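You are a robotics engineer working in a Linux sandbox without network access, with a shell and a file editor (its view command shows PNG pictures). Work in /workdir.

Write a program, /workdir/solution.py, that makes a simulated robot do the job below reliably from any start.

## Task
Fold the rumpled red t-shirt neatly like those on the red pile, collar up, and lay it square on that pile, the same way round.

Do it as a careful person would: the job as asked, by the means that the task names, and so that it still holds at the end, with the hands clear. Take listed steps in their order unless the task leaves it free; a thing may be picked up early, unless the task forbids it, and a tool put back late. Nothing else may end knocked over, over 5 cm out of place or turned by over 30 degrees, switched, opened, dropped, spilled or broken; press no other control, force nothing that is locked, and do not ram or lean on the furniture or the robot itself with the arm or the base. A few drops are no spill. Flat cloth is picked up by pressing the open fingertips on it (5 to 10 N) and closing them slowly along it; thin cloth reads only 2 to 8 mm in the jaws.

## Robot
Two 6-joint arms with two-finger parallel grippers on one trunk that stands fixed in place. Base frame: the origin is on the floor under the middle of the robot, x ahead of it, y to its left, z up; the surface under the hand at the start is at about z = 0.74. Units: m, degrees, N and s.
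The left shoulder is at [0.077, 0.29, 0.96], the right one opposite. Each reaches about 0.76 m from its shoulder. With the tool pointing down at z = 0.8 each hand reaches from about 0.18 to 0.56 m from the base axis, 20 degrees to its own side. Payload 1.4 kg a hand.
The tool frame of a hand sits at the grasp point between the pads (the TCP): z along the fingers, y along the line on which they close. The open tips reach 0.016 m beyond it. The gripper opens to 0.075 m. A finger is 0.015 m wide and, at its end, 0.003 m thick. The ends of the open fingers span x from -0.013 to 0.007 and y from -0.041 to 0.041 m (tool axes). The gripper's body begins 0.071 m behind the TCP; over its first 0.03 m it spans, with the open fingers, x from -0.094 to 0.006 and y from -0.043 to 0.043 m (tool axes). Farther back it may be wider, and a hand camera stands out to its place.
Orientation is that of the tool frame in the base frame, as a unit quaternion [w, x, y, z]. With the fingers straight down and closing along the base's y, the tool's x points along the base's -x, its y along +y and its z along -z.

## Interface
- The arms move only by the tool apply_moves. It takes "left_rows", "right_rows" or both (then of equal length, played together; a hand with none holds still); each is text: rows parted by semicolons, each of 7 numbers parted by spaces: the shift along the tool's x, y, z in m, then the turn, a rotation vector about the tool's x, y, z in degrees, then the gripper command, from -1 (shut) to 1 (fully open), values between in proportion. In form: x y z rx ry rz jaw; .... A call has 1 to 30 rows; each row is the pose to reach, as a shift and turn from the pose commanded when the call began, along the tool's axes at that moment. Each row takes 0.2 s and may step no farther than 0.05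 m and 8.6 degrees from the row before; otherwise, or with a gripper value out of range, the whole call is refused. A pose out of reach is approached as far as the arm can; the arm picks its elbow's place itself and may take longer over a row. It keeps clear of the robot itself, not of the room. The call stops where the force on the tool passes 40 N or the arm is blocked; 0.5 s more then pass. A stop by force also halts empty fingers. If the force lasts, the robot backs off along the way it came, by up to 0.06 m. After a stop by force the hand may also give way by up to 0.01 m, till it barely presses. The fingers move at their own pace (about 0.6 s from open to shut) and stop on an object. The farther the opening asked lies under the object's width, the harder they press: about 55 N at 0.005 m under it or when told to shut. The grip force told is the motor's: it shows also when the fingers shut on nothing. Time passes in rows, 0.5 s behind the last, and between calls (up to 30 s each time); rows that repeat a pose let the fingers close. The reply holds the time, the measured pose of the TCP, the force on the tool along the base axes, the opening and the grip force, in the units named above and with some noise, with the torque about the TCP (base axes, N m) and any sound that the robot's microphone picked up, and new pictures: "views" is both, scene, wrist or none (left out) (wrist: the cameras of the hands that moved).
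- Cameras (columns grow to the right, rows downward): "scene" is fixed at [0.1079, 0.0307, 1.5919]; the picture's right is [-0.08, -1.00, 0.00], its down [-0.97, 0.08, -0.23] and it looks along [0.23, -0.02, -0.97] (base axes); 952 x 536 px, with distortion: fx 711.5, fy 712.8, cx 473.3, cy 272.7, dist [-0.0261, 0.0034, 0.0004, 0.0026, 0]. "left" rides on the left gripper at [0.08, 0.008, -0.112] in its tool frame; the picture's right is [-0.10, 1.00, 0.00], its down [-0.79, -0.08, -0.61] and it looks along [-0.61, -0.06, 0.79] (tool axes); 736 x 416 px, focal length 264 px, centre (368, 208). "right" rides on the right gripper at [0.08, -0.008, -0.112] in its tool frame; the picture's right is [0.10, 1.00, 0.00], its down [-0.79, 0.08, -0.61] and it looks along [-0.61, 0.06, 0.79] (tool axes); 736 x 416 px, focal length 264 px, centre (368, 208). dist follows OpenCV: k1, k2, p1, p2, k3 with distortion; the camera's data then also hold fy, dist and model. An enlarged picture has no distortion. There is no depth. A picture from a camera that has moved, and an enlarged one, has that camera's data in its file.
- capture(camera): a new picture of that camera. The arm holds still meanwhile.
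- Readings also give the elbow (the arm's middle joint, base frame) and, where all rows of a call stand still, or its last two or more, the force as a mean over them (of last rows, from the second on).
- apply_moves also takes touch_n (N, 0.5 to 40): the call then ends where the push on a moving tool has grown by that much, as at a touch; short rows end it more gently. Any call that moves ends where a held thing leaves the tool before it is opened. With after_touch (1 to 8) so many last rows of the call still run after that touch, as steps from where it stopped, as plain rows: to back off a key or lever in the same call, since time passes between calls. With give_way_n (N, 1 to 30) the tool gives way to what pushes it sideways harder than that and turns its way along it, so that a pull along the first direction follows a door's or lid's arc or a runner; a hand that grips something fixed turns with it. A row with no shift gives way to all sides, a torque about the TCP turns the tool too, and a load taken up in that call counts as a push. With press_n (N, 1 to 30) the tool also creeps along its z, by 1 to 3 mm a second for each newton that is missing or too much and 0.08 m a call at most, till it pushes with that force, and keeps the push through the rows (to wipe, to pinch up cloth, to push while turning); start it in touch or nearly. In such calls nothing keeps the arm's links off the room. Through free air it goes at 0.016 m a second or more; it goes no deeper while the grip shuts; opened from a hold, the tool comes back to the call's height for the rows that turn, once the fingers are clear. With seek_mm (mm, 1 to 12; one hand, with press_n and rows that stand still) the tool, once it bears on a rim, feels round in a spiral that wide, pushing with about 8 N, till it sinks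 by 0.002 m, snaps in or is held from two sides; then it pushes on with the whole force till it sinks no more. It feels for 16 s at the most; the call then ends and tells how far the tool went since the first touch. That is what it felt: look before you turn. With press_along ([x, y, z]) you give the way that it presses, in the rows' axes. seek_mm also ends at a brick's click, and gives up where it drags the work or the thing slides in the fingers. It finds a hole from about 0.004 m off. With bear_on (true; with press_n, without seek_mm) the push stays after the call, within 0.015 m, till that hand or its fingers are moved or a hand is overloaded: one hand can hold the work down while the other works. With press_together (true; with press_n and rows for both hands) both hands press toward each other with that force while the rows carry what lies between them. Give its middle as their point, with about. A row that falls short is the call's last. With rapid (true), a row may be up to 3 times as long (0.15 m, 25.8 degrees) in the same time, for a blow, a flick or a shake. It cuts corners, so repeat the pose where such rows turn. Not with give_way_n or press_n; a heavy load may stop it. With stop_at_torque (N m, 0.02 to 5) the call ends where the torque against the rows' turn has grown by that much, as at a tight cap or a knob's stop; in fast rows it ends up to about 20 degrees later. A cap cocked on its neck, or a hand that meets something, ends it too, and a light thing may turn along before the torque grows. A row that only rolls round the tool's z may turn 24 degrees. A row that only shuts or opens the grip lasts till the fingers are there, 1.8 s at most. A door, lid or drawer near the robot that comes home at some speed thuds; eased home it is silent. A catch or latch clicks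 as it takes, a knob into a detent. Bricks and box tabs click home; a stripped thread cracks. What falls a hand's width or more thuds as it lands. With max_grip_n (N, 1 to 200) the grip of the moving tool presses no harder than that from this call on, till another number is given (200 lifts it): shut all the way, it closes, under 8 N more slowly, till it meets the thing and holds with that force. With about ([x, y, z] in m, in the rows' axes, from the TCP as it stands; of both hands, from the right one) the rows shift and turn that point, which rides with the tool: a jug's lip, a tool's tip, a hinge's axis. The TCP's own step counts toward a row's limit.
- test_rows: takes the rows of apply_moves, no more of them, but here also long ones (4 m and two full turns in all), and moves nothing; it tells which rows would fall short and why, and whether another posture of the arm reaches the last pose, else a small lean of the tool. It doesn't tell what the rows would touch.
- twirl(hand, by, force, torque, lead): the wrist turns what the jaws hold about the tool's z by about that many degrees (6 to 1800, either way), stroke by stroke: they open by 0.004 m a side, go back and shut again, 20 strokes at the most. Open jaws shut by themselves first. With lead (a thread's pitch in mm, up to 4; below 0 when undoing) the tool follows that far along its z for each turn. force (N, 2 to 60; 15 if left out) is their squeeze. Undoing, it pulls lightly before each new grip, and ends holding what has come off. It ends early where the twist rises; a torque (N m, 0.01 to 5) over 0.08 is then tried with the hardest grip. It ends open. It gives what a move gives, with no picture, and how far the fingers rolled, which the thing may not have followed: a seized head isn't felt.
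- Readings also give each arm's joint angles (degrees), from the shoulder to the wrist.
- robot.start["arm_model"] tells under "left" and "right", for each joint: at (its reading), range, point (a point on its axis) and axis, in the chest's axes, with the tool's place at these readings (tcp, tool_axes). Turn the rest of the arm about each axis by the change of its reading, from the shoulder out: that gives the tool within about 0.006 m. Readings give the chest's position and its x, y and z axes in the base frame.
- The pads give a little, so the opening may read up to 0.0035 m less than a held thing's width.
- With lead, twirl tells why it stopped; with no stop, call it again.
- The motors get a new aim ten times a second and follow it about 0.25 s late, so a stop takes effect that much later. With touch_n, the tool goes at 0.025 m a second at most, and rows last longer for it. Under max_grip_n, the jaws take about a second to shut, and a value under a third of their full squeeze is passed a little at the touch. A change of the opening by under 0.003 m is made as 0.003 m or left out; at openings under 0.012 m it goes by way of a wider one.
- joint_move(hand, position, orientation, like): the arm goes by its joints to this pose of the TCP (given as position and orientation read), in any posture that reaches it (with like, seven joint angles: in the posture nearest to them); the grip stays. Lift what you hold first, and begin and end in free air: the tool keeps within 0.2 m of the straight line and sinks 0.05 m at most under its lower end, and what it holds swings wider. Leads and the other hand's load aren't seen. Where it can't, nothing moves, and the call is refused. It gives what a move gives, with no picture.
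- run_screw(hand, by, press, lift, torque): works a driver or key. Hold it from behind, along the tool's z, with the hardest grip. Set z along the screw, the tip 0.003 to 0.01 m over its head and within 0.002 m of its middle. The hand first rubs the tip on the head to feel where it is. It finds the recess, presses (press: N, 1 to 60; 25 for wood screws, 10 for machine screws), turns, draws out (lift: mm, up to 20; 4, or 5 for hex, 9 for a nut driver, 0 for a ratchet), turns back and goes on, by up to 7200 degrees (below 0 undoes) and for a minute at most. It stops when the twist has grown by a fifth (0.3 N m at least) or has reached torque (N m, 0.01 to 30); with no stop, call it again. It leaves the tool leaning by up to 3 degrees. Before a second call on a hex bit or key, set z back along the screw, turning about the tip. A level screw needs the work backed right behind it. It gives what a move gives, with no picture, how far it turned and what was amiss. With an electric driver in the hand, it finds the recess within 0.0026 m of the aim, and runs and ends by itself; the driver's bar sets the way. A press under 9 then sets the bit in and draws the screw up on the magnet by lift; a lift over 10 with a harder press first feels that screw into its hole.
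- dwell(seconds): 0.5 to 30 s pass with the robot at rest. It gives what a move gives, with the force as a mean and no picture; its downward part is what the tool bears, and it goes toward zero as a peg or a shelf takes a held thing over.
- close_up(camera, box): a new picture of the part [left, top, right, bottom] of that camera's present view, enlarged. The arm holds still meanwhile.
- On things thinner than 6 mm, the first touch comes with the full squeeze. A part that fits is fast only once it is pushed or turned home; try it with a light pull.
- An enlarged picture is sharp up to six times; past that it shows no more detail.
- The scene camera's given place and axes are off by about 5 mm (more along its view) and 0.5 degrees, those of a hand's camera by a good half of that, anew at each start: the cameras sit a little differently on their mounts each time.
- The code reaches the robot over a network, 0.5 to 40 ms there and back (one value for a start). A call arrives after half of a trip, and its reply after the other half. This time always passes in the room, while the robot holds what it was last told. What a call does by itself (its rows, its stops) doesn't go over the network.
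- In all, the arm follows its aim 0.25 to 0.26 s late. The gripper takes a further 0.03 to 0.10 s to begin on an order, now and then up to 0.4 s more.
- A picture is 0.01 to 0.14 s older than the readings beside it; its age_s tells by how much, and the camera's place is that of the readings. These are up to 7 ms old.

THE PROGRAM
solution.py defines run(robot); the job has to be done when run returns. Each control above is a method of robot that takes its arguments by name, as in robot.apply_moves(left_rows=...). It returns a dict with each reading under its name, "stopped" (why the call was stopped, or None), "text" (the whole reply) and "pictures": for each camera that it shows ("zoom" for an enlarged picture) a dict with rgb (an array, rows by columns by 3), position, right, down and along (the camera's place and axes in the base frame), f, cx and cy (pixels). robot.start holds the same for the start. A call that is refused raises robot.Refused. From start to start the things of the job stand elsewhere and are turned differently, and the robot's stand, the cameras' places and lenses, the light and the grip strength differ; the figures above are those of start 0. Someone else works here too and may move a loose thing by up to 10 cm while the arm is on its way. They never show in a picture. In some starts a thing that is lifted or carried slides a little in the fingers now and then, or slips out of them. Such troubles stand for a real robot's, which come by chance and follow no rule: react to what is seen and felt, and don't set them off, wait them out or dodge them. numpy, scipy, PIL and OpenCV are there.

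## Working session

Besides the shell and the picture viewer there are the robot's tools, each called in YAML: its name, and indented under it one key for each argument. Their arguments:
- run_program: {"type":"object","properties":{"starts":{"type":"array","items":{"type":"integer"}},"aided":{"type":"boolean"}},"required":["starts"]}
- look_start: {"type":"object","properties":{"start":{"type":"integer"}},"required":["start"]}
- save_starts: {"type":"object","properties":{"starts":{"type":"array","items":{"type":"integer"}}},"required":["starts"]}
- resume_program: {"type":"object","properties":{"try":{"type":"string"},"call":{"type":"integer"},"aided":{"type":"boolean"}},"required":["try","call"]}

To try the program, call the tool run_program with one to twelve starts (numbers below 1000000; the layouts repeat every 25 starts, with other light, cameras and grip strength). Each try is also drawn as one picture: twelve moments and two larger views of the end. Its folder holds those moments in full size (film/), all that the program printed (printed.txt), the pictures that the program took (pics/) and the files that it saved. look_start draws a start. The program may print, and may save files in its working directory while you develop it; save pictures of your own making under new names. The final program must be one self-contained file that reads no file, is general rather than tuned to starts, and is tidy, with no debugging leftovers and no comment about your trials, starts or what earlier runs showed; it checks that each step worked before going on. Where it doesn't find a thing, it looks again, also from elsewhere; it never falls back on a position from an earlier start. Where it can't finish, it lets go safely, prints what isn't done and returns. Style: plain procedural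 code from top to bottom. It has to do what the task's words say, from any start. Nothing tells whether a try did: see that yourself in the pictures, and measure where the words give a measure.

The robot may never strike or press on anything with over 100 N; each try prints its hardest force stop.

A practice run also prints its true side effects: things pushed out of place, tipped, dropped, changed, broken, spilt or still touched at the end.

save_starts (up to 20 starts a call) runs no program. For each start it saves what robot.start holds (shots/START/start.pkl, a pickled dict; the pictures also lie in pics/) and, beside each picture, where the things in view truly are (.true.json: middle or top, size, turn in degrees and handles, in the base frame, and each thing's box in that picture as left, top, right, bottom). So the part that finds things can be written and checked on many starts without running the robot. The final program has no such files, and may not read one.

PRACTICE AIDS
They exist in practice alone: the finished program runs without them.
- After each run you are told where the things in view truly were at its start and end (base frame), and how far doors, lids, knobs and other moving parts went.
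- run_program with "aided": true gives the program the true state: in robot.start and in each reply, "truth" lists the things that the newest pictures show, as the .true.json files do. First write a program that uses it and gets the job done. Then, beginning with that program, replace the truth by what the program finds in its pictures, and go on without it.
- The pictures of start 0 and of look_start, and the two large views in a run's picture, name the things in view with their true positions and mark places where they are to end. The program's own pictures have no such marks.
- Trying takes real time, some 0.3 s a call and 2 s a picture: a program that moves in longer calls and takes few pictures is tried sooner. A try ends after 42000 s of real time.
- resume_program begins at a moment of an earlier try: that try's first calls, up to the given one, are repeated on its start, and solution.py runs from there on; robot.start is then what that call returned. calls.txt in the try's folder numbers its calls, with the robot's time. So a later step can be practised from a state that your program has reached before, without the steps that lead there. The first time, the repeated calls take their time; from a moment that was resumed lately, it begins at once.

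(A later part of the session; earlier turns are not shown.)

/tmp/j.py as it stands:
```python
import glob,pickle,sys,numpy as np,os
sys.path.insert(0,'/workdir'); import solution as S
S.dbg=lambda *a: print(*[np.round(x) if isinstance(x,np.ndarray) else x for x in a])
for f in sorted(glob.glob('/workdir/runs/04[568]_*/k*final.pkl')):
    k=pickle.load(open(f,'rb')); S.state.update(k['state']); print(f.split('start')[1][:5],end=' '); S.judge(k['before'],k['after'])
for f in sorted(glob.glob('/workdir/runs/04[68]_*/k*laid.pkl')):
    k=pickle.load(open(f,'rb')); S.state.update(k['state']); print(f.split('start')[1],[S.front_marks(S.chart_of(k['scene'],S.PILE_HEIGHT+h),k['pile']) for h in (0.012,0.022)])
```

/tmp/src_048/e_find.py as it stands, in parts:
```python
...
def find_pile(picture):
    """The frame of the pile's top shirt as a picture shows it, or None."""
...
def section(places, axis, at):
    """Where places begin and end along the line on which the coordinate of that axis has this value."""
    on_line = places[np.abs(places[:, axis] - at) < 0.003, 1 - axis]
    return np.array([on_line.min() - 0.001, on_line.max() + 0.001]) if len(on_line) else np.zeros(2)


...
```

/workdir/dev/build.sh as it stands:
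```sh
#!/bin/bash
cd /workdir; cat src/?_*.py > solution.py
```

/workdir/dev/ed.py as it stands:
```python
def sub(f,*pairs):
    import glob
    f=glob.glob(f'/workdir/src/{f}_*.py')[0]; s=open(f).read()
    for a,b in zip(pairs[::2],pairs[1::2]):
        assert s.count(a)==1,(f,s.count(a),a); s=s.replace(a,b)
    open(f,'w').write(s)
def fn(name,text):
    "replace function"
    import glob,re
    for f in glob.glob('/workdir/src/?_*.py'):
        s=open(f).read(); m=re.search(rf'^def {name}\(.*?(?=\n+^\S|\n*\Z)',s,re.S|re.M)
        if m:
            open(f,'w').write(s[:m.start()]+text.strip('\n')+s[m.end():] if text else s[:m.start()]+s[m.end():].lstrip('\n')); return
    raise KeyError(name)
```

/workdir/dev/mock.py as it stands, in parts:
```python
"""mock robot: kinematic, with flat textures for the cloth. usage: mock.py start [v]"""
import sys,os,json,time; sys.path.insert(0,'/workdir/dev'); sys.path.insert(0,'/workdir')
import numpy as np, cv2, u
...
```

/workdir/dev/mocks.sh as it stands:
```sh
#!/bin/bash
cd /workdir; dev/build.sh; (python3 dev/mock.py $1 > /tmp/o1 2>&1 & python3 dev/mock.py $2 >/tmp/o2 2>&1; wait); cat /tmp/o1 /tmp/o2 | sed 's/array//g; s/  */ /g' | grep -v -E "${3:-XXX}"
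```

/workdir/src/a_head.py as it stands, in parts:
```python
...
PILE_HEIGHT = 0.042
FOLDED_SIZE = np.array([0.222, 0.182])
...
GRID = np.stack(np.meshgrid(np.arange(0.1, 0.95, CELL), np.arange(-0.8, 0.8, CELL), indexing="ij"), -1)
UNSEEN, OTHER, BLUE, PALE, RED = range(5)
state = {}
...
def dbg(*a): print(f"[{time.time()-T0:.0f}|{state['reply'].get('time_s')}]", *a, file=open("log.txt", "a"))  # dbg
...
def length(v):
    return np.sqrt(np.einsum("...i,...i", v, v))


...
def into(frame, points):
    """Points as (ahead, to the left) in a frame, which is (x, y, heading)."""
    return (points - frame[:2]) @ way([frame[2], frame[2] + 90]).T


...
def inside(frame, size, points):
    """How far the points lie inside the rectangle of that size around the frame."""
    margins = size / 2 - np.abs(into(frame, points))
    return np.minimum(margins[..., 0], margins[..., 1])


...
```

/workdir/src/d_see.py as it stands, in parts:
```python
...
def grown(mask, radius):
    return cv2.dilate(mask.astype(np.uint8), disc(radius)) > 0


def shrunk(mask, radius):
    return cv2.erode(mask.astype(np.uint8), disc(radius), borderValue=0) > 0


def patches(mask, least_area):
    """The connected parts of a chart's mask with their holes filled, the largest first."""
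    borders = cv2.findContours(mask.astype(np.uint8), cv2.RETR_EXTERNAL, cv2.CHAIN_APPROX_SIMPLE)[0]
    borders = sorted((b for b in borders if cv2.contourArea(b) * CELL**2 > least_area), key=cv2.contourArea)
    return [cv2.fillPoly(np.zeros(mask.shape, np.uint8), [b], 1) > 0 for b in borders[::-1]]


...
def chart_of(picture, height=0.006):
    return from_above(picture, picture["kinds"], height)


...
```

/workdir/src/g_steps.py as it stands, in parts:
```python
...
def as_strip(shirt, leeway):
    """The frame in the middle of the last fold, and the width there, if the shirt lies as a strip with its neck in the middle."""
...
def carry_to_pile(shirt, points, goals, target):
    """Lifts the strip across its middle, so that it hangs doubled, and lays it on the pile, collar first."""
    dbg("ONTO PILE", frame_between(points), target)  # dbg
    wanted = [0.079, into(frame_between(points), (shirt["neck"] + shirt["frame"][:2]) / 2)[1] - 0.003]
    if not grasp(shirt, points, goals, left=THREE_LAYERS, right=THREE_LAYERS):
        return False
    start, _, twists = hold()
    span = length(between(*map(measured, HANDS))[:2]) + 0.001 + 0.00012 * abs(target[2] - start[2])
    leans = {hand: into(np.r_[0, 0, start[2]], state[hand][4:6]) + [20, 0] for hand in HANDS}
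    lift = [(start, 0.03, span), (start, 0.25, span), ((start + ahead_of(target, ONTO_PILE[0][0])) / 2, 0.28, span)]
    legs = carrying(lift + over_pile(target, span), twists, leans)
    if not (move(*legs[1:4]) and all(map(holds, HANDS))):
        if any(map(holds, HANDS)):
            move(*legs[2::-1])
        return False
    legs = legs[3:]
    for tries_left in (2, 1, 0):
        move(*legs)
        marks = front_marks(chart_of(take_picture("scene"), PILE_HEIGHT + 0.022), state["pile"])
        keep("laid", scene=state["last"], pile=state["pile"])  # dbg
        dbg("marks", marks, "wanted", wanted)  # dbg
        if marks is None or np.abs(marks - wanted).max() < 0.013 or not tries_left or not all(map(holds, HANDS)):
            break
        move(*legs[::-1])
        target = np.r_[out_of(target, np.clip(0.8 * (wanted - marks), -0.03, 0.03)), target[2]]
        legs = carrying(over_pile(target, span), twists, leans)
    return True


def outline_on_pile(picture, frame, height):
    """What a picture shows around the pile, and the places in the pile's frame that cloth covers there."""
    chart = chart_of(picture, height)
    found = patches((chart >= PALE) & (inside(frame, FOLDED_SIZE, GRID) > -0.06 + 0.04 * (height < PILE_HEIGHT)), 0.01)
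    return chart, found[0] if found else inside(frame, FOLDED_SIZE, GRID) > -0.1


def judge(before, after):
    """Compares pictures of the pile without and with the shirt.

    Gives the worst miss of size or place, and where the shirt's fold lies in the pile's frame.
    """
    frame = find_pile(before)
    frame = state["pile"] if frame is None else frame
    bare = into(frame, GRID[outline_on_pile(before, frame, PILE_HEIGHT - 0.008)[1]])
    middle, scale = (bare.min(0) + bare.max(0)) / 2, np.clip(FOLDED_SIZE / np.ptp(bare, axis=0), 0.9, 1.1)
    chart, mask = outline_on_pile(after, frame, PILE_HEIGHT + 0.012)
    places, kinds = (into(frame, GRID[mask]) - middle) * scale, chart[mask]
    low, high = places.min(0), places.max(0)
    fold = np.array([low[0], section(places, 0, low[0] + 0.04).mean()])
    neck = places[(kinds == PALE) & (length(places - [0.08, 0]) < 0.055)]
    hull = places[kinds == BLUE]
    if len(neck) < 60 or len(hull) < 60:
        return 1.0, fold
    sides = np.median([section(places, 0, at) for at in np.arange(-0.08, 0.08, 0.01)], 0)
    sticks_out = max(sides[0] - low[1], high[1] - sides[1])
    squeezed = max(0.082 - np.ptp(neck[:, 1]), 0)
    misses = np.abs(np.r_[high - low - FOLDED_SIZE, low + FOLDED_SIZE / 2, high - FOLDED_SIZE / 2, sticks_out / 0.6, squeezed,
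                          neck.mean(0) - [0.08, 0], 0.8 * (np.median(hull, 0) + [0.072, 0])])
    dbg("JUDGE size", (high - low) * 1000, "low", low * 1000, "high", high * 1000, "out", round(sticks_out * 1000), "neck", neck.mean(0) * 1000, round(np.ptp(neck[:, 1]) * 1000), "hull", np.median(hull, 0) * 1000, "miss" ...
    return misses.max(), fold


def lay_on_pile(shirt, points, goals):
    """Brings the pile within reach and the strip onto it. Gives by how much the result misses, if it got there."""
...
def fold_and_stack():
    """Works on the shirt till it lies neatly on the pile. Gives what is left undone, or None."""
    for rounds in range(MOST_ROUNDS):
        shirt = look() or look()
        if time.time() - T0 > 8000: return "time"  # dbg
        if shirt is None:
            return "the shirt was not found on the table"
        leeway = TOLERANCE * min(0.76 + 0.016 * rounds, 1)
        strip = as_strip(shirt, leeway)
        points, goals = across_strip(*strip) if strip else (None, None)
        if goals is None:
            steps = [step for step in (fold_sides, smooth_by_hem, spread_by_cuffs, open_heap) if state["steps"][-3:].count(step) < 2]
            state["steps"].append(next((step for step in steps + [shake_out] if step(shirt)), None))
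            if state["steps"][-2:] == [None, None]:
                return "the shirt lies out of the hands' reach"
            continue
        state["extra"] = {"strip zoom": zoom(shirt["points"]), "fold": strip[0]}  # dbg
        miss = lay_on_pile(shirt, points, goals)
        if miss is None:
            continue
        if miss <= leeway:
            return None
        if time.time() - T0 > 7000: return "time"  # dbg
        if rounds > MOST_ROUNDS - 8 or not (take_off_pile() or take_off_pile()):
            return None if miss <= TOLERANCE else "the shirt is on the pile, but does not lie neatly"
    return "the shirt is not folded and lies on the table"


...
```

View /workdir/pics/a.png

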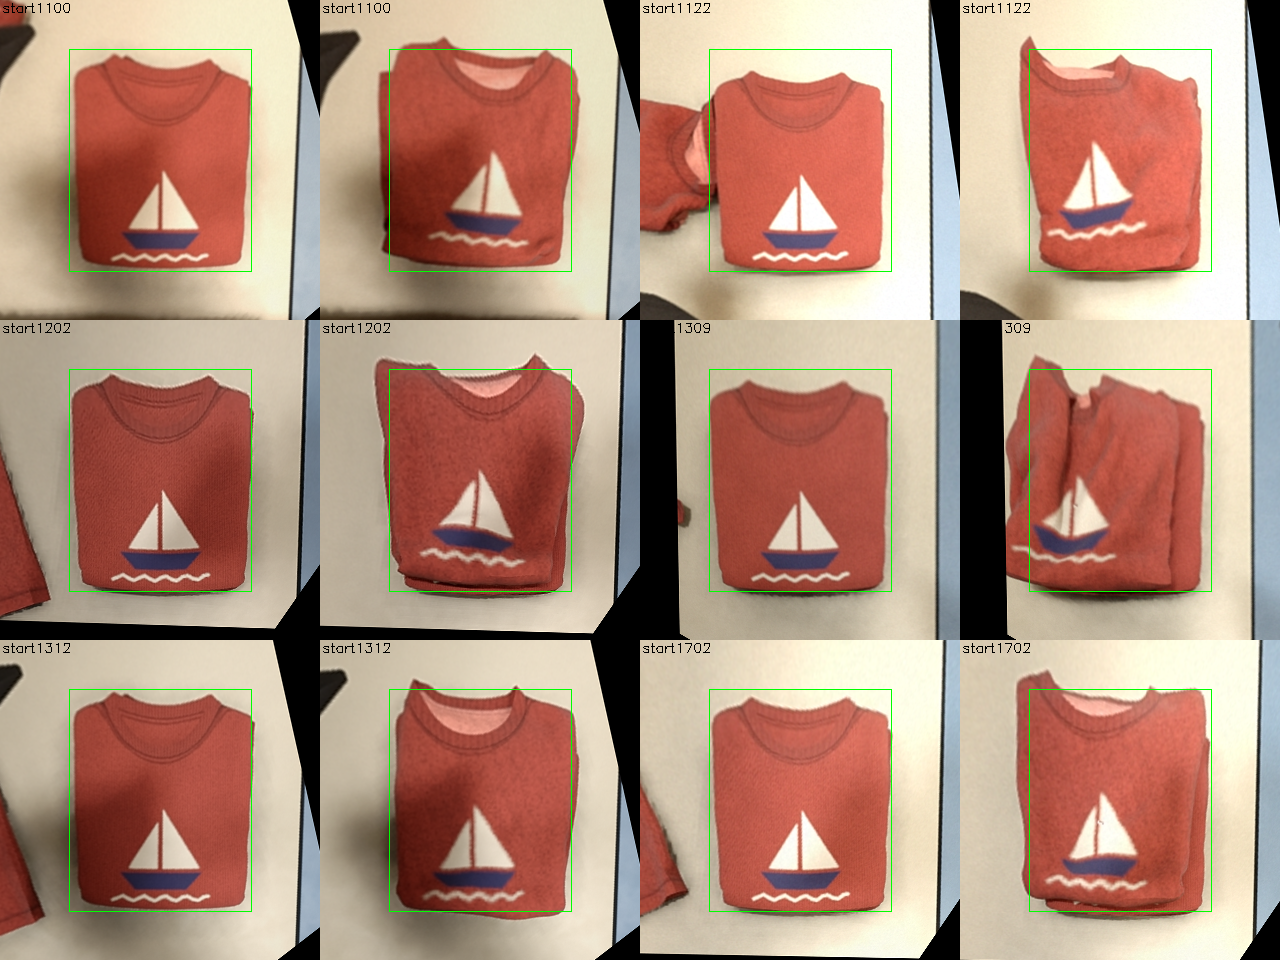

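```bash
cd /workdir && cat > /tmp/e.py <<'EOF'
import sys; sys.path.insert(0,'/workdir/dev')
from ed import *
fn('outline_on_pile','''
def outline_on_pile(picture, frame, height):
    """What a picture shows around the pile, and the mask of the cloth there."""
    chart = chart_of(picture, height)
    found = patches((chart >= PALE) & (inside(frame, FOLDED_SIZE, GRID) > -0.06), 0.01)
    return chart, found[0] if found else inside(frame, FOLDED_SIZE, GRID) > -0.1
''')
fn('judge','''
def judge(before, after):
    """Compares pictures of the pile without and with the shirt, taken from the same place.

    Gives the worst miss of size, place or shape, and where the shirt's fold lies in the pile's frame.
    """
    frame = find_pile(before)
    frame = state["pile"] if frame is None else frame
    bare = into(frame, GRID[outline_on_pile(before, frame, PILE_HEIGHT - 0.008)[1]])
    bare = bare[np.abs(bare[:, 1]) < min(bare[:, 1].max() + 0.01, 0.001 - bare[:, 1].min())]
    middle, scale = (bare.min(0) + bare.max(0)) / 2, np.clip(FOLDED_SIZE / np.ptp(bare, axis=0), 0.9, 1.1)
    chart, mask = outline_on_pile(after, frame, PILE_HEIGHT + 0.012)
    grid = (into(frame, GRID) - middle) * scale
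    places, hull = grid[mask], grid[mask & (chart == BLUE)]
    low, high = np.percentile(places, [0.1, 99.9], axis=0)
    fold = np.array([low[0], section(places, 0, low[0] + 0.04).mean()])
    necks = patches(grown(shrunk(mask & (chart == PALE), 2), 2) & (length(grid - [0.08, 0]) < 0.07), 0.0002)
    if not necks or len(hull) < 60:
        return 1.0, fold
    neck = grid[necks[0]]
    sides = np.median([section(places, 0, at) for at in np.arange(-0.08, 0.08, 0.01)], 0)
    sticks_out, squeezed = max(sides[0] - low[1], high[1] - sides[1]), max(0.07 - np.ptp(neck[:, 1]), 0)
    misses = np.abs(np.r_[high - low - FOLDED_SIZE, low + FOLDED_SIZE / 2, high - FOLDED_SIZE / 2, sticks_out / 0.6, squeezed,
                          neck.mean(0) - [0.083, 0], 0.8 * (np.median(hull, 0) + [0.072, 0])])
    dbg("JUDGE size", (high - low) * 1000, "low", low * 1000, "high", high * 1000, "out", round(sticks_out * 1000), "neck", neck.mean(0) * 1000, round(np.ptp(neck[:, 1]) * 1000), "hull", np.median(hull, 0) * 1000, "miss", round(misses.max() * 1000), scale * 100)  # dbg
    return misses.max(), fold
''')
sub('g','wanted = [0.079,','wanted = [0.076,',
'''        strip = as_strip(shirt, leeway)
''','''        steps = [step for step in (lay_on_pile, fold_sides, smooth_by_hem, spread_by_cuffs, open_heap) if state["steps"][-3:].count(step) < 2]
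        strip = lay_on_pile in steps and as_strip(shirt, leeway)
''','''            steps = [step for step in (fold_sides, smooth_by_hem, spread_by_cuffs, open_heap) if state["steps"][-3:].count(step) < 2]
''','','''for step in steps + [shake_out] if step(shirt))''','''for step in steps + [shake_out] if step is not lay_on_pile and step(shirt))''',
'''        miss = lay_on_pile(shirt, points, goals)
''','''        state["steps"].append(lay_on_pile)
        miss = lay_on_pile(shirt, points, goals)
''')
EOF
python3 /tmp/e.py && dev/build.sh && python3 /tmp/j.py | grep JUDGE; dev/mocks.sh 22 14,19 'stance|\|l|\|r|plan' | dev/f 190 | head -12;  cat /tmp/o2 | dev/f 200| grep -E "==|JUDGE|one|!!"; sed -n 20,73p dev/mock.py
```

```text
1000/ JUDGE size [222. 203.] low [-114.  -88.] high [108. 115.] out 11 neck [ 72. -34.] 73 hull [-80.  -5.] miss 34 [101. 100.]
1001/ JUDGE size [224. 207.] low [-113.  -95.] high [111. 112.] out 15 neck [81. -4.] 80 hull [-69.  -5.] miss 25 [99. 98.]
1005/ JUDGE size [236. 192.] low [-131. -101.] high [105.  90.] out 6 neck [73. -1.] 72 hull [-84.   8.] miss 20 [100.  98.]
911/k JUDGE size [228. 213.] low [-118. -103.] high [111. 110.] out 8 neck [75.  0.] 47 hull [-65.  -5.] miss 31 [100.  99.]
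913/k JUDGE size [232. 197.] low [-118.  -92.] high [114. 105.] out 5 neck [ 96. -11.] 138 hull [-51.   8.] miss 17 [102. 102.]
915/k JUDGE size [225. 198.] low [-119.  -87.] high [106. 111.] out 12 neck [90.  3.] 82 hull [-69.   4.] miss 21 [99. 98.]
1100/ JUDGE size [227. 198.] low [-108.  -96.] high [119. 102.] out 6 neck [ 86. -12.] 67 hull [-64.  -2.] miss 16 [102. 101.]
1122/ 1202/ JUDGE size [231. 200.] low [-115.  -97.] high [116. 103.] out 12 neck [94.  6.] 101 hull [-61.  10.] miss 20 [99. 99.]
1203/ JUDGE size [236. 200.] low [-119.  -93.] high [117. 108.] out 10 neck [81. -6.] 80 hull [-74. -13.] miss 18 [98. 99.]
1213/ JUDGE size [224. 200.] low [-116. -101.] high [108.  99.] out 18 neck [88. 16.] 70 hull [-65.  24.] miss 31 [102. 100.]
1306/ JUDGE size [226. 185.] low [-116.  -93.] high [110.  93.] out 6 neck [81. 17.] 47 hull [-79.  12.] miss 23 [101.  98.]
1309/ 1312/ JUDGE size [233. 179.] low [-118.  -92.] high [115.  87.] out 1 neck [81. 14.] 79 hull [-78.   6.] miss 14 [100.  99.]
1702/ JUDGE size [240. 186.] low [-117.  -84.] high [123. 102.] out 2 neck [94. -4.] 113 hull [-68.  19.] miss 18 [101.  99.]
1715/ JUDGE size [225. 206.] low [-116.  -87.] high [109. 119.] out 4 neck [81.  0.] 78 hull [-80.  11.] miss 28 [100. 100.]
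1715/ JUDGE size [236. 194.] low [-117.  -93.] high [119. 101.] out 9 neck [81. -1.] 80 hull [-73.   6.] miss 14 [100. 100.]
== start 22 pile [.587 .026 46] heap [.375 .265 21.552] off [.008 .01 .]
 landed [-.088 -.] 1.0
 landed [-.088 -.] -1.4
 landed [-.088 -.] -1.3
 landed [-.088 -.] -1.2
 landed [-.089 -.001] -1.4
 landed [-.088 -.] -1.3
 landed [-.088 -.] -1.4
 landed [-.088 -.001] -1.4
 landed [-.088 -.001] -1.3
 landed [-.088 -.] -1.3
Not done: the shirt is on the pile but does not lie neatly.
== start 14 pile [.658 .026 46] heap [.464 .276 15.045] off [. .004 .]
Done: the shirt lies folded on the pile.
[7|145.4] JUDGE size [228.914 198.983] low [-119.954 -86.539] high [108.961 112.444] out 5 neck [72.885 12.163] 82 hull [-68.65 6.632] miss 21 [90 100.357]
[11|225.7] JUDGE size [229.441 199.566] low [-119.89 -86.514] high [109.551 113.052] out 5 neck [73.056 9.572] 83 hull [-68.603 5.997] miss 22 [90 100.57]
[15|305.8] JUDGE size [229.478 198.829] low [-119.948 -86.505] high [109.53 112.324] out 5 neck [72.917 10.262] 81 hull [-68.531 6.202] miss 21 [90 100.321]
== start 19 pile [.658 .026 46] heap [.498 .231 14.385] off [.005 -.004 .]
Done: the shirt lies folded on the pile.
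[21|129.3] JUDGE size [224.925 188.275] low [-116.289 -94.04] high [108.637 94.235] out 9 neck [74.044 -11.293] 72 hull [-64.342 1.782] miss 16 [94.398 95.841]
class Robot:
    Refused=ValueError
    def __init__(s,n):
        st=u.start(n); s.start=st; s.t=0; s.onpile=False; s.early=False; s.last=None; s.calls=0; s.rng=np.random.default_rng(n)
        s.P={h:[np.array(st[h+'_position']),Rot.from_quat(np.roll(st[h+'_orientation'],-1)).as_matrix()] for h in S.HANDS}; s.w={h:0.075 for h in S.HANDS}
        s.mount={h:((st['pictures'][h]['position']-s.P[h][0])@s.P[h][1],S.camera_axes(st['pictures'][h])@s.P[h][1]) for h in S.HANDS}
        T=[t for c in ('scene','right','left') for t in json.load(open(f'/workdir/shots/{n%25}/pics/000_{c}.true.json'))['things']]
        p=max((t for t in T if t['name'].startswith('folded')),key=lambda t:t['centre'][2]); h=[t for t in T if t['name']=='red t-shirt'][0]
        s.pile=np.r_[p['centre'][:2],p['yaw']+90]; s.table=np.r_[S.out_of(np.r_[s.pile[:2],round(s.pile[2]/45)*45],(0.057,0.297)),round(s.pile[2]/45)*45]
        h0=[t for t in json.load(open('/workdir/shots/0/pics/000_scene.true.json'))['things'] if t['name']=='red t-shirt'][0]
        a=lambda h:S.heading(np.array(h['own_corners'][3])-h['own_corners'][2])
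        s.heap=np.r_[h['centre'][:2],S.wrap(a(h)-a(h0))]; s.cloth=('heap',s.heap,(1,1)); s.err={h:Rot.from_rotvec(s.rng.normal(0,0.04,3)).as_matrix() for h in S.HANDS}; s.off=np.r_[s.rng.normal(0,0.008,2),0]
    def rep(s):
        r=dict(time_s=round(s.t,1),stopped=None,text='',pictures={})
        for h in S.HANDS:
            r.update({h+'_position':list(s.P[h][0]),h+'_orientation':list(np.roll(Rot.from_matrix(s.P[h][1]).as_quat(),1)),h+'_width':max(s.w[h],0.006),h+'_contact_force':[0,0,17]})
        return r
    def tip(s,h): return s.P[h][0]+S.TIP*s.P[h][1][:,2]
    def apply_moves(s,**k):
        rows={h:[np.array(x.split(),float) for x in k[h+'_rows'].split(';')] for h in S.HANDS if h+'_rows' in k}; P0=dict(s.P); n=len(next(iter(rows.values())))
        for i in range(n):
            both=all(w<1e-3 for w in s.w.values())
            for h in rows:
                v=rows[h][i]; p,A=P0[h]; new=[p+A@v[:3],A@Rot.from_rotvec(np.radians(v[3:6])).as_matrix()]
                assert np.linalg.norm(new[0]-s.P[h][0])<0.05*(1+k['rapid']) and np.degrees(Rot.from_matrix(new[1].T@s.P[h][1]).magnitude())<8.6*(1+k['rapid']),(new,s.P[h])
                s.P[h]=new; s.w[h]=(v[6]+1)*0.0375
            fr=S.frame_between({h:s.tip(h) for h in S.HANDS})
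            q=S.into(s.pile,s.tip('right')[:2])
            if s.tip('right')[2]<0.76 and abs(q[0])<0.1 and abs(q[1]+0.007)<0.097: s.pile=np.r_[S.out_of(s.pile,[0,q[1]+0.007-np.sign(q[1])*0.097]),s.pile[2]]
            if s.cloth[0]=='heap' and s.w['right']<1e-3 and s.tip('right')[2]<0.75: s.cloth=('pulled',s.heap,(1,1))
            if s.w['left']>1e-3: s.early=False
            if both and s.tip('left')[2]>0.85 and not s.early: s.last=fr
            if both and s.tip('left')[2]<0.745 and s.cloth[0]=='flat': s.up=1 if S.into(s.cloth[1],s.tip('left')[:2])[0]>0.2 else -1
            if both and s.last is not None and (s.w['left']>1e-3 or s.cloth[0] in ('flat','strip') and i==n-1 and s.tip('left')[2]<0.8 and not s.early):
                side=np.sign(S.into(fr,s.last[:2])[0]); nx=dict(pulled='U',U='A',A='flat',flat='strip',strip='packet',packet='packet' if s.onpile else 'strip')[s.cloth[0]]
                if s.cloth[0]=='packet' and nx=='strip': s.cloth=(nx,np.r_[S.out_of(fr,[side*0.195,side*0.075]),fr[2]+90*side],(1.13,1))
                else: s.cloth=(nx,fr,(side*-1.13*-1*-1,s.up) if nx=='strip' else (1,1))
                s.onpile=nx=='packet' and S.inside(s.pile,S.FOLDED_SIZE,fr[:2])>-0.02
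                s.last=None; s.early=s.w['left']<1e-3
                if s.onpile: print('   landed',S.into(s.pile,fr[:2]),round(fr[2]-s.pile[2],1))
        s.t+=0.2*n+0.5; s.calls+=1; return s.rep()
    def capture(s,camera,**k):
        t0=time.process_time(); p=dict(s.start['pictures'][camera]); pos=p['position']+s.off; A=S.camera_axes(p)
        if camera!='scene':
            q,M=s.P[camera]; p['position']=q+M@s.mount[camera][0]; A=s.mount[camera][1]@M.T; p['right'],p['down'],p['along']=A
            pos=q+s.err[camera]@(p['position']-q); A=A@s.err[camera].T
        else: p['dist']=np.zeros(5); p['fy']=p['f']
        H,W=p['rgb'].shape[:2]; v,c=np.indices((H,W)); d=np.dstack([(c-p['cx'])/p['f'],(v-p['cy'])/p['f'],np.ones((H,W))])@A
        at=lambda z: pos[:2]+d[...,:2]*(pos[2]-S.TABLE-z)/np.maximum(-d[...,2:],1e-3)
        im=np.where((S.inside(s.table,S.TABLE_SIZE,at(0))>0)[...,None],np.uint8([185,175,150]),np.uint8([130,120,105]))
        for (name,fr,mir),z in ((('pile',s.pile,(1,1)),0.042),(s.cloth,0.05 if s.onpile else 0.006)):
            T,f0=TEX[name]; g=((S.out_of(f0,S.into(fr,at(z))*mir)-S.GRID[0,0])/S.CELL).astype(np.float32)
            w=cv2.remap(T,g[...,1],g[...,0],cv2.INTER_LINEAR); im=np.where(w[...,3:]>128,w[...,:3],im)
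        p['rgb']=im; r=s.rep(); r['pictures']={camera:p}; s.pics.append(cv2.resize(im[...,::-1],(368,208))); s.rt+=time.process_time()-t0; return r
```

```bash
cd /workdir && wc -l src/* && cat src/a_head* src/b_arm* src/c_move*
```

```text
  116 src/a_head.py
  125 src/b_arm.py
  160 src/c_move.py
  165 src/d_see.py
  183 src/e_find.py
  224 src/f_plan.py
  389 src/g_steps.py
 1362 total
"""Folds the rumpled t-shirt like those on the pile and lays it on that pile.

The shirt is opened and smoothed by hanging it from both hands and drawing it onto the table: by its
cuffs, then by its hem. Hung from one fold line and laid down to and fro, it becomes a strip with
both sides turned under. Lifted across its middle, the strip doubles, and so it is laid on the pile.
Every step is chosen from a fresh look at the shirt, so a step that fails is made good.
"""
import cv2
import numpy as np
from scipy.spatial import cKDTree
from scipy.spatial.transform import Rotation

# The robot. A pose is: fingertip x, y, z, yaw, lean toward x, lean toward y, opening.
HANDS = ("left", "right")
SIDE = {"left": 1, "right": -1}
BASE = {"left": np.array([0.06, 0.3, 0.96]), "right": np.array([0.06, -0.3, 0.96])}
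JOINT_LOW = np.array([-148, -88, 20, -88, 2, -118])
JOINT_HIGH = np.array([173, 118, 175, 88, 178, 118])
RADII = np.array([0.015, 0.035, 0.06, 0.025, 0.04, 0.04, 0.05, 0.045, 0.055, 0.065, 0.05])
TIP = 0.017
EMPTY_JAWS = 0.0012
HEM_LAYERS = 0.0021
TWO_LAYERS = 0.0028
THREE_LAYERS = 0.0042
PARKS = {"left": (0.2, 0.56), "right": (0.14, -0.58)}
TURNS = np.arange(-3, 4) * 0.75
LEANS = np.array([(x, y) for x in range(-80, 81, 10) for y in range(-80, 81, 10) if np.hypot(x, y) < 87], float)

# The table and the shirts. Places on a shirt are reckoned from the hull of its printed boat.
TABLE = 0.74
TABLE_SIZE = np.array([0.55, 0.9])
PILE_TO_TABLE_MIDDLE = (0.06, 0.3)
PILE_HEIGHT = 0.042
FOLDED_SIZE = np.array([0.222, 0.182])
HALF_BODY = 0.157
STRIP_WIDTH = 0.164
SIDE_FOLD = 0.076
LAST_FOLD = -0.037
TOLERANCE = 0.025
HULL_TO_MIDDLE = 0.08
PRINT_AREA = 0.0036
MOST_ROUNDS = 28

# Ways to lay down cloth that hangs from both hands, reckoned from where the hands end: (toward the
# cloth, to the left). A path's places are: toward the cloth, height, and how much higher one hand is.
BY_CORNERS = {"span": 0.37, "path": [(0.325, 0.4, 0.04), (0.28, 0.32, 0.04), (0.1, 0.125, 0.02), (0, 0.03, -0.02)],
              "covers": [(-0.03, 0.2), (-0.01, -0.18), (0.1, -0.18), (0.22, 0.19), (0.22, -0.1), (0.35, 0)]}
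BY_CUFFS = {"span": 0.42, "path": [(0.33, 0.36, 0), (0.31, 0.29, 0), (0.08, 0.09, 0), (0, 0.02, 0)],
            "covers": [(q, k * t) for q, t in ((-0.06, 0.05), (-0.04, 0.21), (0.05, 0.22), (0.17, 0.16), (0.3, 0.15)) for k in (1, -1)]}
BY_HEM = {"span": 0.29, "path": [(0.435, 0.44, 0), (0.415, 0.395, 0), (0.21, 0.21, 0), (0.06, 0.06, 0), (0, 0.014, 0)],
          "covers": [(q, k * t) for q, t in ((0, 0.14), (0.12, 0.16), (0.25, 0.2), (0.35, 0.18), (0.4, 0.06)) for k in (1, -1)]}
BY_RIM = dict(BY_CUFFS, span=0.44, path=[(0.35, 0.43, 0), (0.33, 0.32, 0), (0.08, 0.09, 0), (0, 0.02, 0)])
BY_FOLD = {"span": 0.11, "path": [(0.21, 0.3, 0), (0.205, 0.19, 0), (0.03, 0.05, 0), (0, 0.02, 0)],
           "covers": [(q, t) for q in (-0.04, 0.09, 0.22) for t in (-0.13, 0.13)]}
TO_AND_FRO = {"span": 0.38, "path": [(-0.03, 0.335, 0), (-0.025, 0.293, 0), (0.116, 0.153, 0), (0.21, 0.141, 0),
                                     (0.146, 0.136, 0), (0.035, 0.045, 0), (0, 0.018, 0)],
              "covers": [(q, t) for q in (-0.025, 0.17) for t in np.linspace(-0.22, 0.22, 9)]}
ONTO_PILE = [(0.115, 0.275), (0.112, 0.228), (0.03, 0.168), (-0.052, 0.088), (-0.086, 0.054)]

# Charts are views from straight above, in which each cell holds what is seen there.
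CELL = 0.002
GRID = np.stack(np.meshgrid(np.arange(0.1, 0.95, CELL), np.arange(-0.8, 0.8, CELL), indexing="ij"), -1)
UNSEEN, OTHER, BLUE, PALE, RED = range(5)

state = {}
import os, re, time, pickle  # dbg
np.set_printoptions(precision=3, suppress=True, linewidth=200)  # dbg
T0 = time.time()  # dbg
def dbg(*a): print(f"[{time.time()-T0:.0f}|{state['reply'].get('time_s')}]", *a, file=open("log.txt", "a"))  # dbg
def which(): return int(re.search(r"start(\d+)", os.getcwd()).group(1))  # dbg
def V(name): return {**dict(redo=0), **VARIANTS.get(int(os.environ.get("VAR", which() // 100 % 10)), {})}[name]  # dbg
VARIANTS = {7: dict(redo=1)}  # dbg
def keep(name, **k): state["kept"] = state.get("kept", 0) + 1; pickle.dump(dict(k, state={a: b for a, b in state.items() if a not in ("robot", "last", "steps")}), open(f"k{state['kept']:02d}_{name}.pkl", "wb"))  # dbg


# ---------------------------------------------------------------- plane geometry

def unit(v):
    v = np.asarray(v, float)
    return v / (length(v)[..., None] + 1e-12)


def length(v):
    return np.sqrt(np.einsum("...i,...i", v, v))


def way(angle):
    return np.stack([np.cos(np.radians(angle)), np.sin(np.radians(angle))], -1)


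def heading(v):
    return np.degrees(np.arctan2(v[..., 1], v[..., 0]))


def wrap(angle, period=360):
    return (angle + period / 2) % period - period / 2


def into(frame, points):
    """Points as (ahead, to the left) in a frame, which is (x, y, heading)."""
    return (points - frame[:2]) @ way([frame[2], frame[2] + 90]).T


def out_of(frame, points):
    return frame[:2] + np.asarray(points) @ way([frame[2], frame[2] + 90])


def inside(frame, size, points):
    """How far the points lie inside the rectangle of that size around the frame."""
    margins = size / 2 - np.abs(into(frame, points))
    return np.minimum(margins[..., 0], margins[..., 1])


def bearing(hand, point):
    return heading(point[..., :2] - BASE[hand][:2])


# ---------------------------------------------------------------- the arms' postures

def tool_axes(poses):
    angles = np.radians(np.atleast_2d(poses)[:, 3:6])
    zero = np.zeros(len(angles))
    lean = Rotation.from_rotvec(np.c_[angles[:, 2], -angles[:, 1], zero])
    yaw = Rotation.from_rotvec(np.c_[zero, zero, angles[:, 0]])
    return lean.as_matrix() @ yaw.as_matrix() * [-1, 1, -1]


def measured(hand):
    reply = state["reply"]
    axes = Rotation.from_quat(np.roll(reply[hand + "_orientation"], -1)).as_matrix()
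    lean = unit(axes[:2, 2]) * np.degrees(np.arccos(np.clip(-axes[2, 2], -1, 1)))
    pose = np.r_[reply[hand + "_position"] + TIP * axes[:, 2], 0, lean, reply[hand + "_width"]]
    yaw = -heading((tool_axes(pose)[0].T @ axes)[:, 0])
    pose[3] = bearing(hand, pose) + wrap(yaw - bearing(hand, pose))
    return pose


def arm_shape(hand, poses):
    """The room left in the joints, as a length, and the centres of balls that cover hand and arm."""
    poses = np.atleast_2d(poses)
    axes, tip, up = tool_axes(poses), poses[:, :3], np.array([0, 0, 1.0])
    wrist = tip - axes @ [0.044, 0, 0.1665 + TIP]
    out = unit((wrist - BASE[hand]) * [1, 1, 0])
    across = np.cross(up, out)
    pitch = np.arctan2((axes[:, :, 2] * out).sum(1), axes[:, 2, 2]) % (2 * np.pi)
    link = out * np.sin(pitch)[:, None] + up * np.cos(pitch)[:, None]
    motor = np.cross(link, across)
    shoulder, knuckle = BASE[hand] + 0.02 * out, wrist - 0.0738 * link
    span = length(knuckle - shoulder)
    bend = np.arccos(np.clip((span**2 - 0.264**2 - 0.2522**2) / (2 * 0.264 * 0.2522), -1, 1))
    swing = np.arctan2(((knuckle - shoulder) * out).sum(1), knuckle[:, 2] - shoulder[:, 2])
    swing -= np.arctan2(0.2522 * np.sin(bend), 0.264 + 0.2522 * np.cos(bend))
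    elbow = shoulder + 0.264 * (out * np.sin(swing)[:, None] + up * np.cos(swing)[:, None])
    roll = np.arctan2(-(axes[:, :, 1] * motor).sum(1), -(axes[:, :, 0] * motor).sum(1))
    joints = np.degrees(np.c_[-SIDE[hand] * np.arctan2(out[:, 1], out[:, 0]), swing, bend + 0.24,
                              pitch - swing - bend - 0.24, np.arccos((axes[:, :, 2] * across).sum(1)), roll])
    slack = np.minimum(np.minimum(joints - JOINT_LOW, JOINT_HIGH - joints).min(1) / 500, 0.512 - span)
    balls = [tip + axes @ p for p in ([0, 0, -0.015], [-0.02, 0, -0.06], [-0.044, 0, -0.105], [0.08, 0, -0.133])]
    balls += [wrist, wrist + 0.062 * motor] + [knuckle + k * (elbow - knuckle) for k in (0, 0.33, 0.66, 1)]
    return slack, np.stack(balls + [(elbow + shoulder) / 2], 1)


def from_wall(points):
    """How far points lie before the wall behind the table. Till the table is found, the arms stay near."""
    if "table" not in state:
        return 0.62 - points[..., 0]
    return TABLE_SIZE[0] / 2 - (points[..., :2] - state["table"][:2]) @ way(state["table"][2])


def clearance(hand, poses):
    """How far each pose is from a joint's end, the wall, the table, the pile and the robot's own body."""
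    slack, balls = arm_shape(hand, poses)
    wall = from_wall(balls) - RADII - 0.015
    trunk = length(np.maximum(np.abs(balls) - [0.163, 0.42, 0.85], 0)) - RADII
    table = balls[:, 2:, 2] - TABLE - RADII[2:] * 0.8
    if "pile" in state:
        beside = np.maximum(-inside(state["pile"], FOLDED_SIZE, balls[:, 2:, :2] - state["offset"]), 0)
        table = np.minimum(table, np.hypot(beside, balls[:, 2:, 2] - TABLE - PILE_HEIGHT) - RADII[2:])
    post = balls[:, :6] - BASE[hand]
    post[..., 2] = np.maximum(post[..., 2] - 0.2, 0)
    post = length(post) - RADII[:6] - 0.055
    return np.minimum(slack, np.concatenate([wall, trunk, table, post], 1).min(1))


def arms_apart(left, right):
    """The gaps between two arms, given as their balls."""
    return (length(left[..., :, None, :] - right[..., None, :, :]) - RADII - RADII[:, None]).min((-2, -1))


def leaned(hand, poses, room=0.004):
    """The poses, each with the least further lean that makes it reachable."""
    further = np.arange(-60, 96, 5.0)
    tries = np.repeat(poses[:, None], len(further), 1)
    tries[..., 4:6] += further[:, None] * way(bearing(hand, poses))[:, None]
    found = clearance(hand, tries.reshape(-1, 7)).reshape(len(poses), -1)
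    return tries[np.arange(len(poses)), np.argmax(np.minimum(found, room) - np.abs(further) * 2e-5, 1)]


def postures(hand, wish, level, before, give):
    """Poses at the wished fingertip place, with their costs. Level ones set both fingertips down at once.

    However a hand leans, its jaws are to close across the wished yaw, give or take so many degrees.
    """
    usual = bearing(hand, wish) if before is None else before[hand][3]
    wish = np.r_[wish[:3], usual + wrap(wish[3] - usual), wish[4:]]
    yaws = wish[3] + give * TURNS
    leans = np.arange(-35, 41, 5.0)[:, None] * way(yaws)[:, None] if level else np.tile(LEANS, (len(yaws), 1, 1))
    poses = np.tile(wish, (*leans.shape[:2], 1))
    poses[..., 3], poses[..., 4:6] = yaws[:, None], leans
    poses = poses.reshape(-1, 7)
    cost = length((poses - wish)[:, 3:6] / [give, 35, 35]) ** 2
    askew = poses[:, 3] - heading(poses[:, 4:6])
    roll = wrap(heading(way(askew) * np.c_[np.cos(np.radians(length(poses[:, 4:6]))), np.ones(len(poses))]) - askew)
    poses[:, 3] += roll
    cost += (roll / 40) ** 2 + np.maximum(0.015 - clearance(hand, poses), 0) * 1500
    cost += np.maximum(np.abs(poses[:, 3] - bearing(hand, wish)) - 120, 0)
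    if before is not None:
        cost += length((poses - before[hand])[:, 4:6] / 70) ** 2
    best = np.argsort(cost)[:70]
    return poses[best], cost[best]


def stance(wishes, level=False, before=None, give=20):
    """Reachable poses for one hand or both, as like the wished ones as may be, and how awkward they are."""
    found = {hand: postures(hand, wish, level, before, give) for hand, wish in wishes.items()}
    if len(found) == 1:
        return {hand: poses[0] for hand, (poses, _) in found.items()}, min(cost[0] for _, cost in found.values())
    (left, left_cost), (right, right_cost) = found["left"], found["right"]
    gap = arms_apart(arm_shape("left", left)[1][:, None], arm_shape("right", right)[1])
    cost = left_cost[:, None] + right_cost + np.maximum(0.015 - gap, 0) * 1500
    i, j = np.unravel_index(np.argmin(cost), cost.shape)
    return {"left": left[i], "right": right[j]}, cost[i, j]


def stances(all_wishes, give=20):
    """The legs of a move through these wishes, with postures that follow smoothly on one another."""
    legs = [present()]
    for wishes in all_wishes:
        legs.append(dict(stance(wishes, before=legs[-1], give=give)[0], step=0.04))
    return legs[1:]


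# ---------------------------------------------------------------- moving

def play(paths, rapid=False):
    """Sends the hands along their paths, a pose a row. Tells whether they got to the end."""
    for hand, path in paths.items():  # dbg
        if clearance(hand, path).min() < 0: dbg("!! tight", hand, path[clearance(hand, path).argmin()], clearance(hand, path).min().round(3))  # dbg
    if least_gap(paths) < 0.003: dbg("!! arms", least_gap(paths).round(3))  # dbg
    for first in range(0, len(next(iter(paths.values()))), 30):
        rows = {}
        for hand, path in paths.items():
            part = np.vstack([state[hand], path[first:first + 30]])
            axes = tool_axes(part)
            tcp = part[:, :3] - TIP * axes[:, :, 2]
            turn = np.degrees(Rotation.from_matrix(axes[0].T @ axes).as_rotvec())
            numbers = np.c_[(tcp - tcp[0]) @ axes[0], turn, np.clip(part[:, 6] / 0.0375 - 1, -1, 1)]
            rows[hand + "_rows"] = ";".join(" ".join(f"{v:.5f}" for v in row) for row in numbers[1:])
        try:
            reply = state["reply"] = state["robot"].apply_moves(rapid=rapid, **rows)
        except state["robot"].Refused as refusal:
            print("A move was refused:", refusal)
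            return False
        cut_short = reply["stopped"] or "out of reach" in reply["text"] or "now the measured one" in reply["text"]
        for hand, path in paths.items():
            end = path[first:first + 30][-1]
            state[hand] = np.r_[measured(hand)[:6], state[hand][6]] if cut_short else end
        dbg("   ", *[f"|{h[0]} {measured(h)[:3]} {measured(h)[3:6].round()} e={((measured(h) - state[h])[:3] * 1000).round()} F={reply[h + '_contact_force']} w={reply[h + '_width']}" for h in paths], [l for l in reply["text"].split("\n") if l and not l.startswith(("time_s", "left_", "right_", "chest", "left joints", "right joints"))] or "")  # dbg
        if cut_short:
            return False
    return True


def route(legs):
    """Cuts legs into rows. A leg maps hands to their next poses, and may give the "step" of a row."""
    paths = {hand: [state[hand]] for hand in HANDS if any(hand in leg for leg in legs)}
    limits = []
    for leg in legs:
        step = leg.get("step", 0.044)
        turn = 7.5 * max(step / 0.044, 1)
        ways = {hand: leg.get(hand, path[-1]) - path[-1] for hand, path in paths.items()}
        count = int(max(max(length(w[:3]) / step, length(w[3:6]) / turn) for w in ways.values()) + 0.99) or 1
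        limits += [1.1 * turn] * count
        for hand, path in paths.items():
            path.extend(leaned(hand, path[-1] + np.outer(np.arange(1, count + 1) / count, ways[hand])))
    turns = [Rotation.from_matrix(tool_axes(path)) for path in paths.values()]
    parts = (np.degrees(np.max([(t[:-1].inv() * t[1:]).magnitude() for t in turns], 0)) // limits + 1).astype(int)
    times = np.concatenate([k + np.arange(1, n + 1) / n for k, n in enumerate(parts)])
    return {hand: np.stack([np.interp(times, np.arange(len(path)), column) for column in np.transpose(path)], 1)
            for hand, path in paths.items()}


def least_gap(paths):
    return arms_apart(*[arm_shape(hand, paths.get(hand, state[hand]))[1] for hand in HANDS]).min()


def move(*legs):
    return play(route(legs))


def pose_at(point, height, yaw, opening=0.0, lean=(0, 0)):
    """A pose over a place on the charts, which lie a little off from where the hands reckon they are."""
    if inside(state["pile"], FOLDED_SIZE, point) > -0.03 and height > 0:
        height = max(height, PILE_HEIGHT + 0.012)
    point = point - max(0.035 - from_wall(point), 0) * way(state["table"][2])
    return np.r_[point + state["offset"], TABLE + height, yaw, lean, opening]


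def raised(poses, by, opening=None):
    return {hand: np.r_[p[:2], p[2] + by, p[3:6], p[6] if opening is None else opening] for hand, p in poses.items()}


def present(hands=HANDS):
    return {hand: state[hand] for hand in hands}


def travel(goals, first=()):
    """Swings empty hands round their shoulders to the goals, clear above all that lies on the table."""
    legs = [{} for _ in range(4)]
    for hand, goal in goals.items():
        ends = np.array([first[-1].get(hand, state[hand]) if first else state[hand], goal])
        radii, angles = length(ends[:, :2] - BASE[hand][:2]), bearing(hand, ends)
        far = length(ends[1, :2] - ends[0, :2]) > 0.06
        for leg, share, least in zip(legs, (0, 0.33, 0.67, 1), (0.1, 0.15, 0.15, 0.1)):
            blend = np.array([1 - share, share])
            leg[hand] = blend @ ends
            leg[hand][:3] = *(BASE[hand][:2] + blend @ radii * way(blend @ angles)), max(leg[hand][2], TABLE + least * far)
    found = []
    for order in ([HANDS], [["left"], ["right"]], [["right"], ["left"]])[:2 * len(goals) - 1]:
        swing = [dict({h: leg[h] for h in hands if h in leg}, step=0.075) for hands in order for leg in legs]
        found.append(route([*first, *swing, goals]))
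        if least_gap(found[-1]) > 0.003:
            break
    return play(max(found, key=lambda paths: round(least_gap(paths), 3)), rapid=True)


def park(first=()):
    """Takes both arms out of the scene camera's view of the table."""
    goals = {}
    for hand in HANDS:
        place = np.array(PARKS[hand])
        if length(state[hand][:2] - place) > 0.02:
            roll = np.clip(state[hand][3] - bearing(hand, place), -70, 70)
            goals[hand] = np.r_[place, TABLE + 0.22, bearing(hand, place) + roll, 0, 0, 0.035]
    if goals and not travel(goals, first):
        for hand in goals:
            travel({hand: goals[hand]})
    for hand in goals:
        if length((measured(hand) - state[hand])[:6] / [1, 1, 1, 300, 300, 300]) > 0.02:
            dbg("!! resync", hand, measured(hand) - state[hand])  # dbg
            state[hand] = np.r_[measured(hand)[:6], state[hand][6]]


def let_go():
    """Opens the fingers a little where they are, draws them out of the cloth and parks the arms."""
    shut = present([hand for hand in HANDS if state[hand][6] == 0])
    legs = [raised(shut, by, 0.028) for by in (0.003, 0.006, 0.055) if shut]
    for hand in shut:
        legs[-1][hand][:2] -= 0.04 * tool_axes(shut[hand])[0, :2, 2]
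    park(legs)


def holds(hand):
    return state[hand][6] == 0 and EMPTY_JAWS < state["reply"][hand + "_width"] < 0.02


def pinch(goals, force):
    """Presses the open fingertips on the cloth at the goals and shuts them along it. Gives the heights of the touches."""
    lags = {hand: (measured(hand) - state[hand])[2] for hand in goals}
    lags = {hand: lag - np.clip(lag, -0.002, 0.002) for hand, lag in lags.items()}
    if not move(raised(goals, 0.024), dict(raised(goals, 0.002), step=0.0075)):
        return {}
    for _ in range(6):
        pushes = {h: state["reply"][h + "_contact_force"][2] + 1500 * ((measured(h) - state[h])[2] - lags[h]) for h in goals}
        deeper = {h: state[h] - np.eye(7)[2] * np.clip((force - pushes[h]) / 2500, 0.002, 0.005) for h in goals if pushes[h] < force}
        if not deeper or not move(deeper):
            break
    heights = {hand: measured(hand)[2] - TABLE for hand in goals}
    shut = raised(present(goals), -0.001, 0)
    for pose in shut.values():
        pose[:2] -= 0.002 * way(pose[3])
    move(shut, shut, raised(shut, 0.002))
    if any(state["reply"][hand + "_width"] > 0.009 for hand in goals):
        move(present(goals))
    return heights


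def between(left, right):
    """The true way from the right fingertips to the left ones, given the hands' poses."""
    return (left - right)[:3] - state["bias"]["left"] + state["bias"]["right"]


def tauten(most):
    """Draws the hands apart till the cloth between them holds them back, and gives their distance."""
    while True:
        across, span = between(state["left"], state["right"]), length(between(*map(measured, HANDS)))
        apart = {hand: state[hand] + np.r_[SIDE[hand] * 0.01 * unit(across), 0, 0, 0, 0] for hand in HANDS}
        apart = {hand: pose for hand, pose in apart.items() if from_wall(pose[:2] - state["offset"]) > 0.03}
        if length(across) - span > 0.009 or length(across) > most or not apart or not move(apart):
            return span
```

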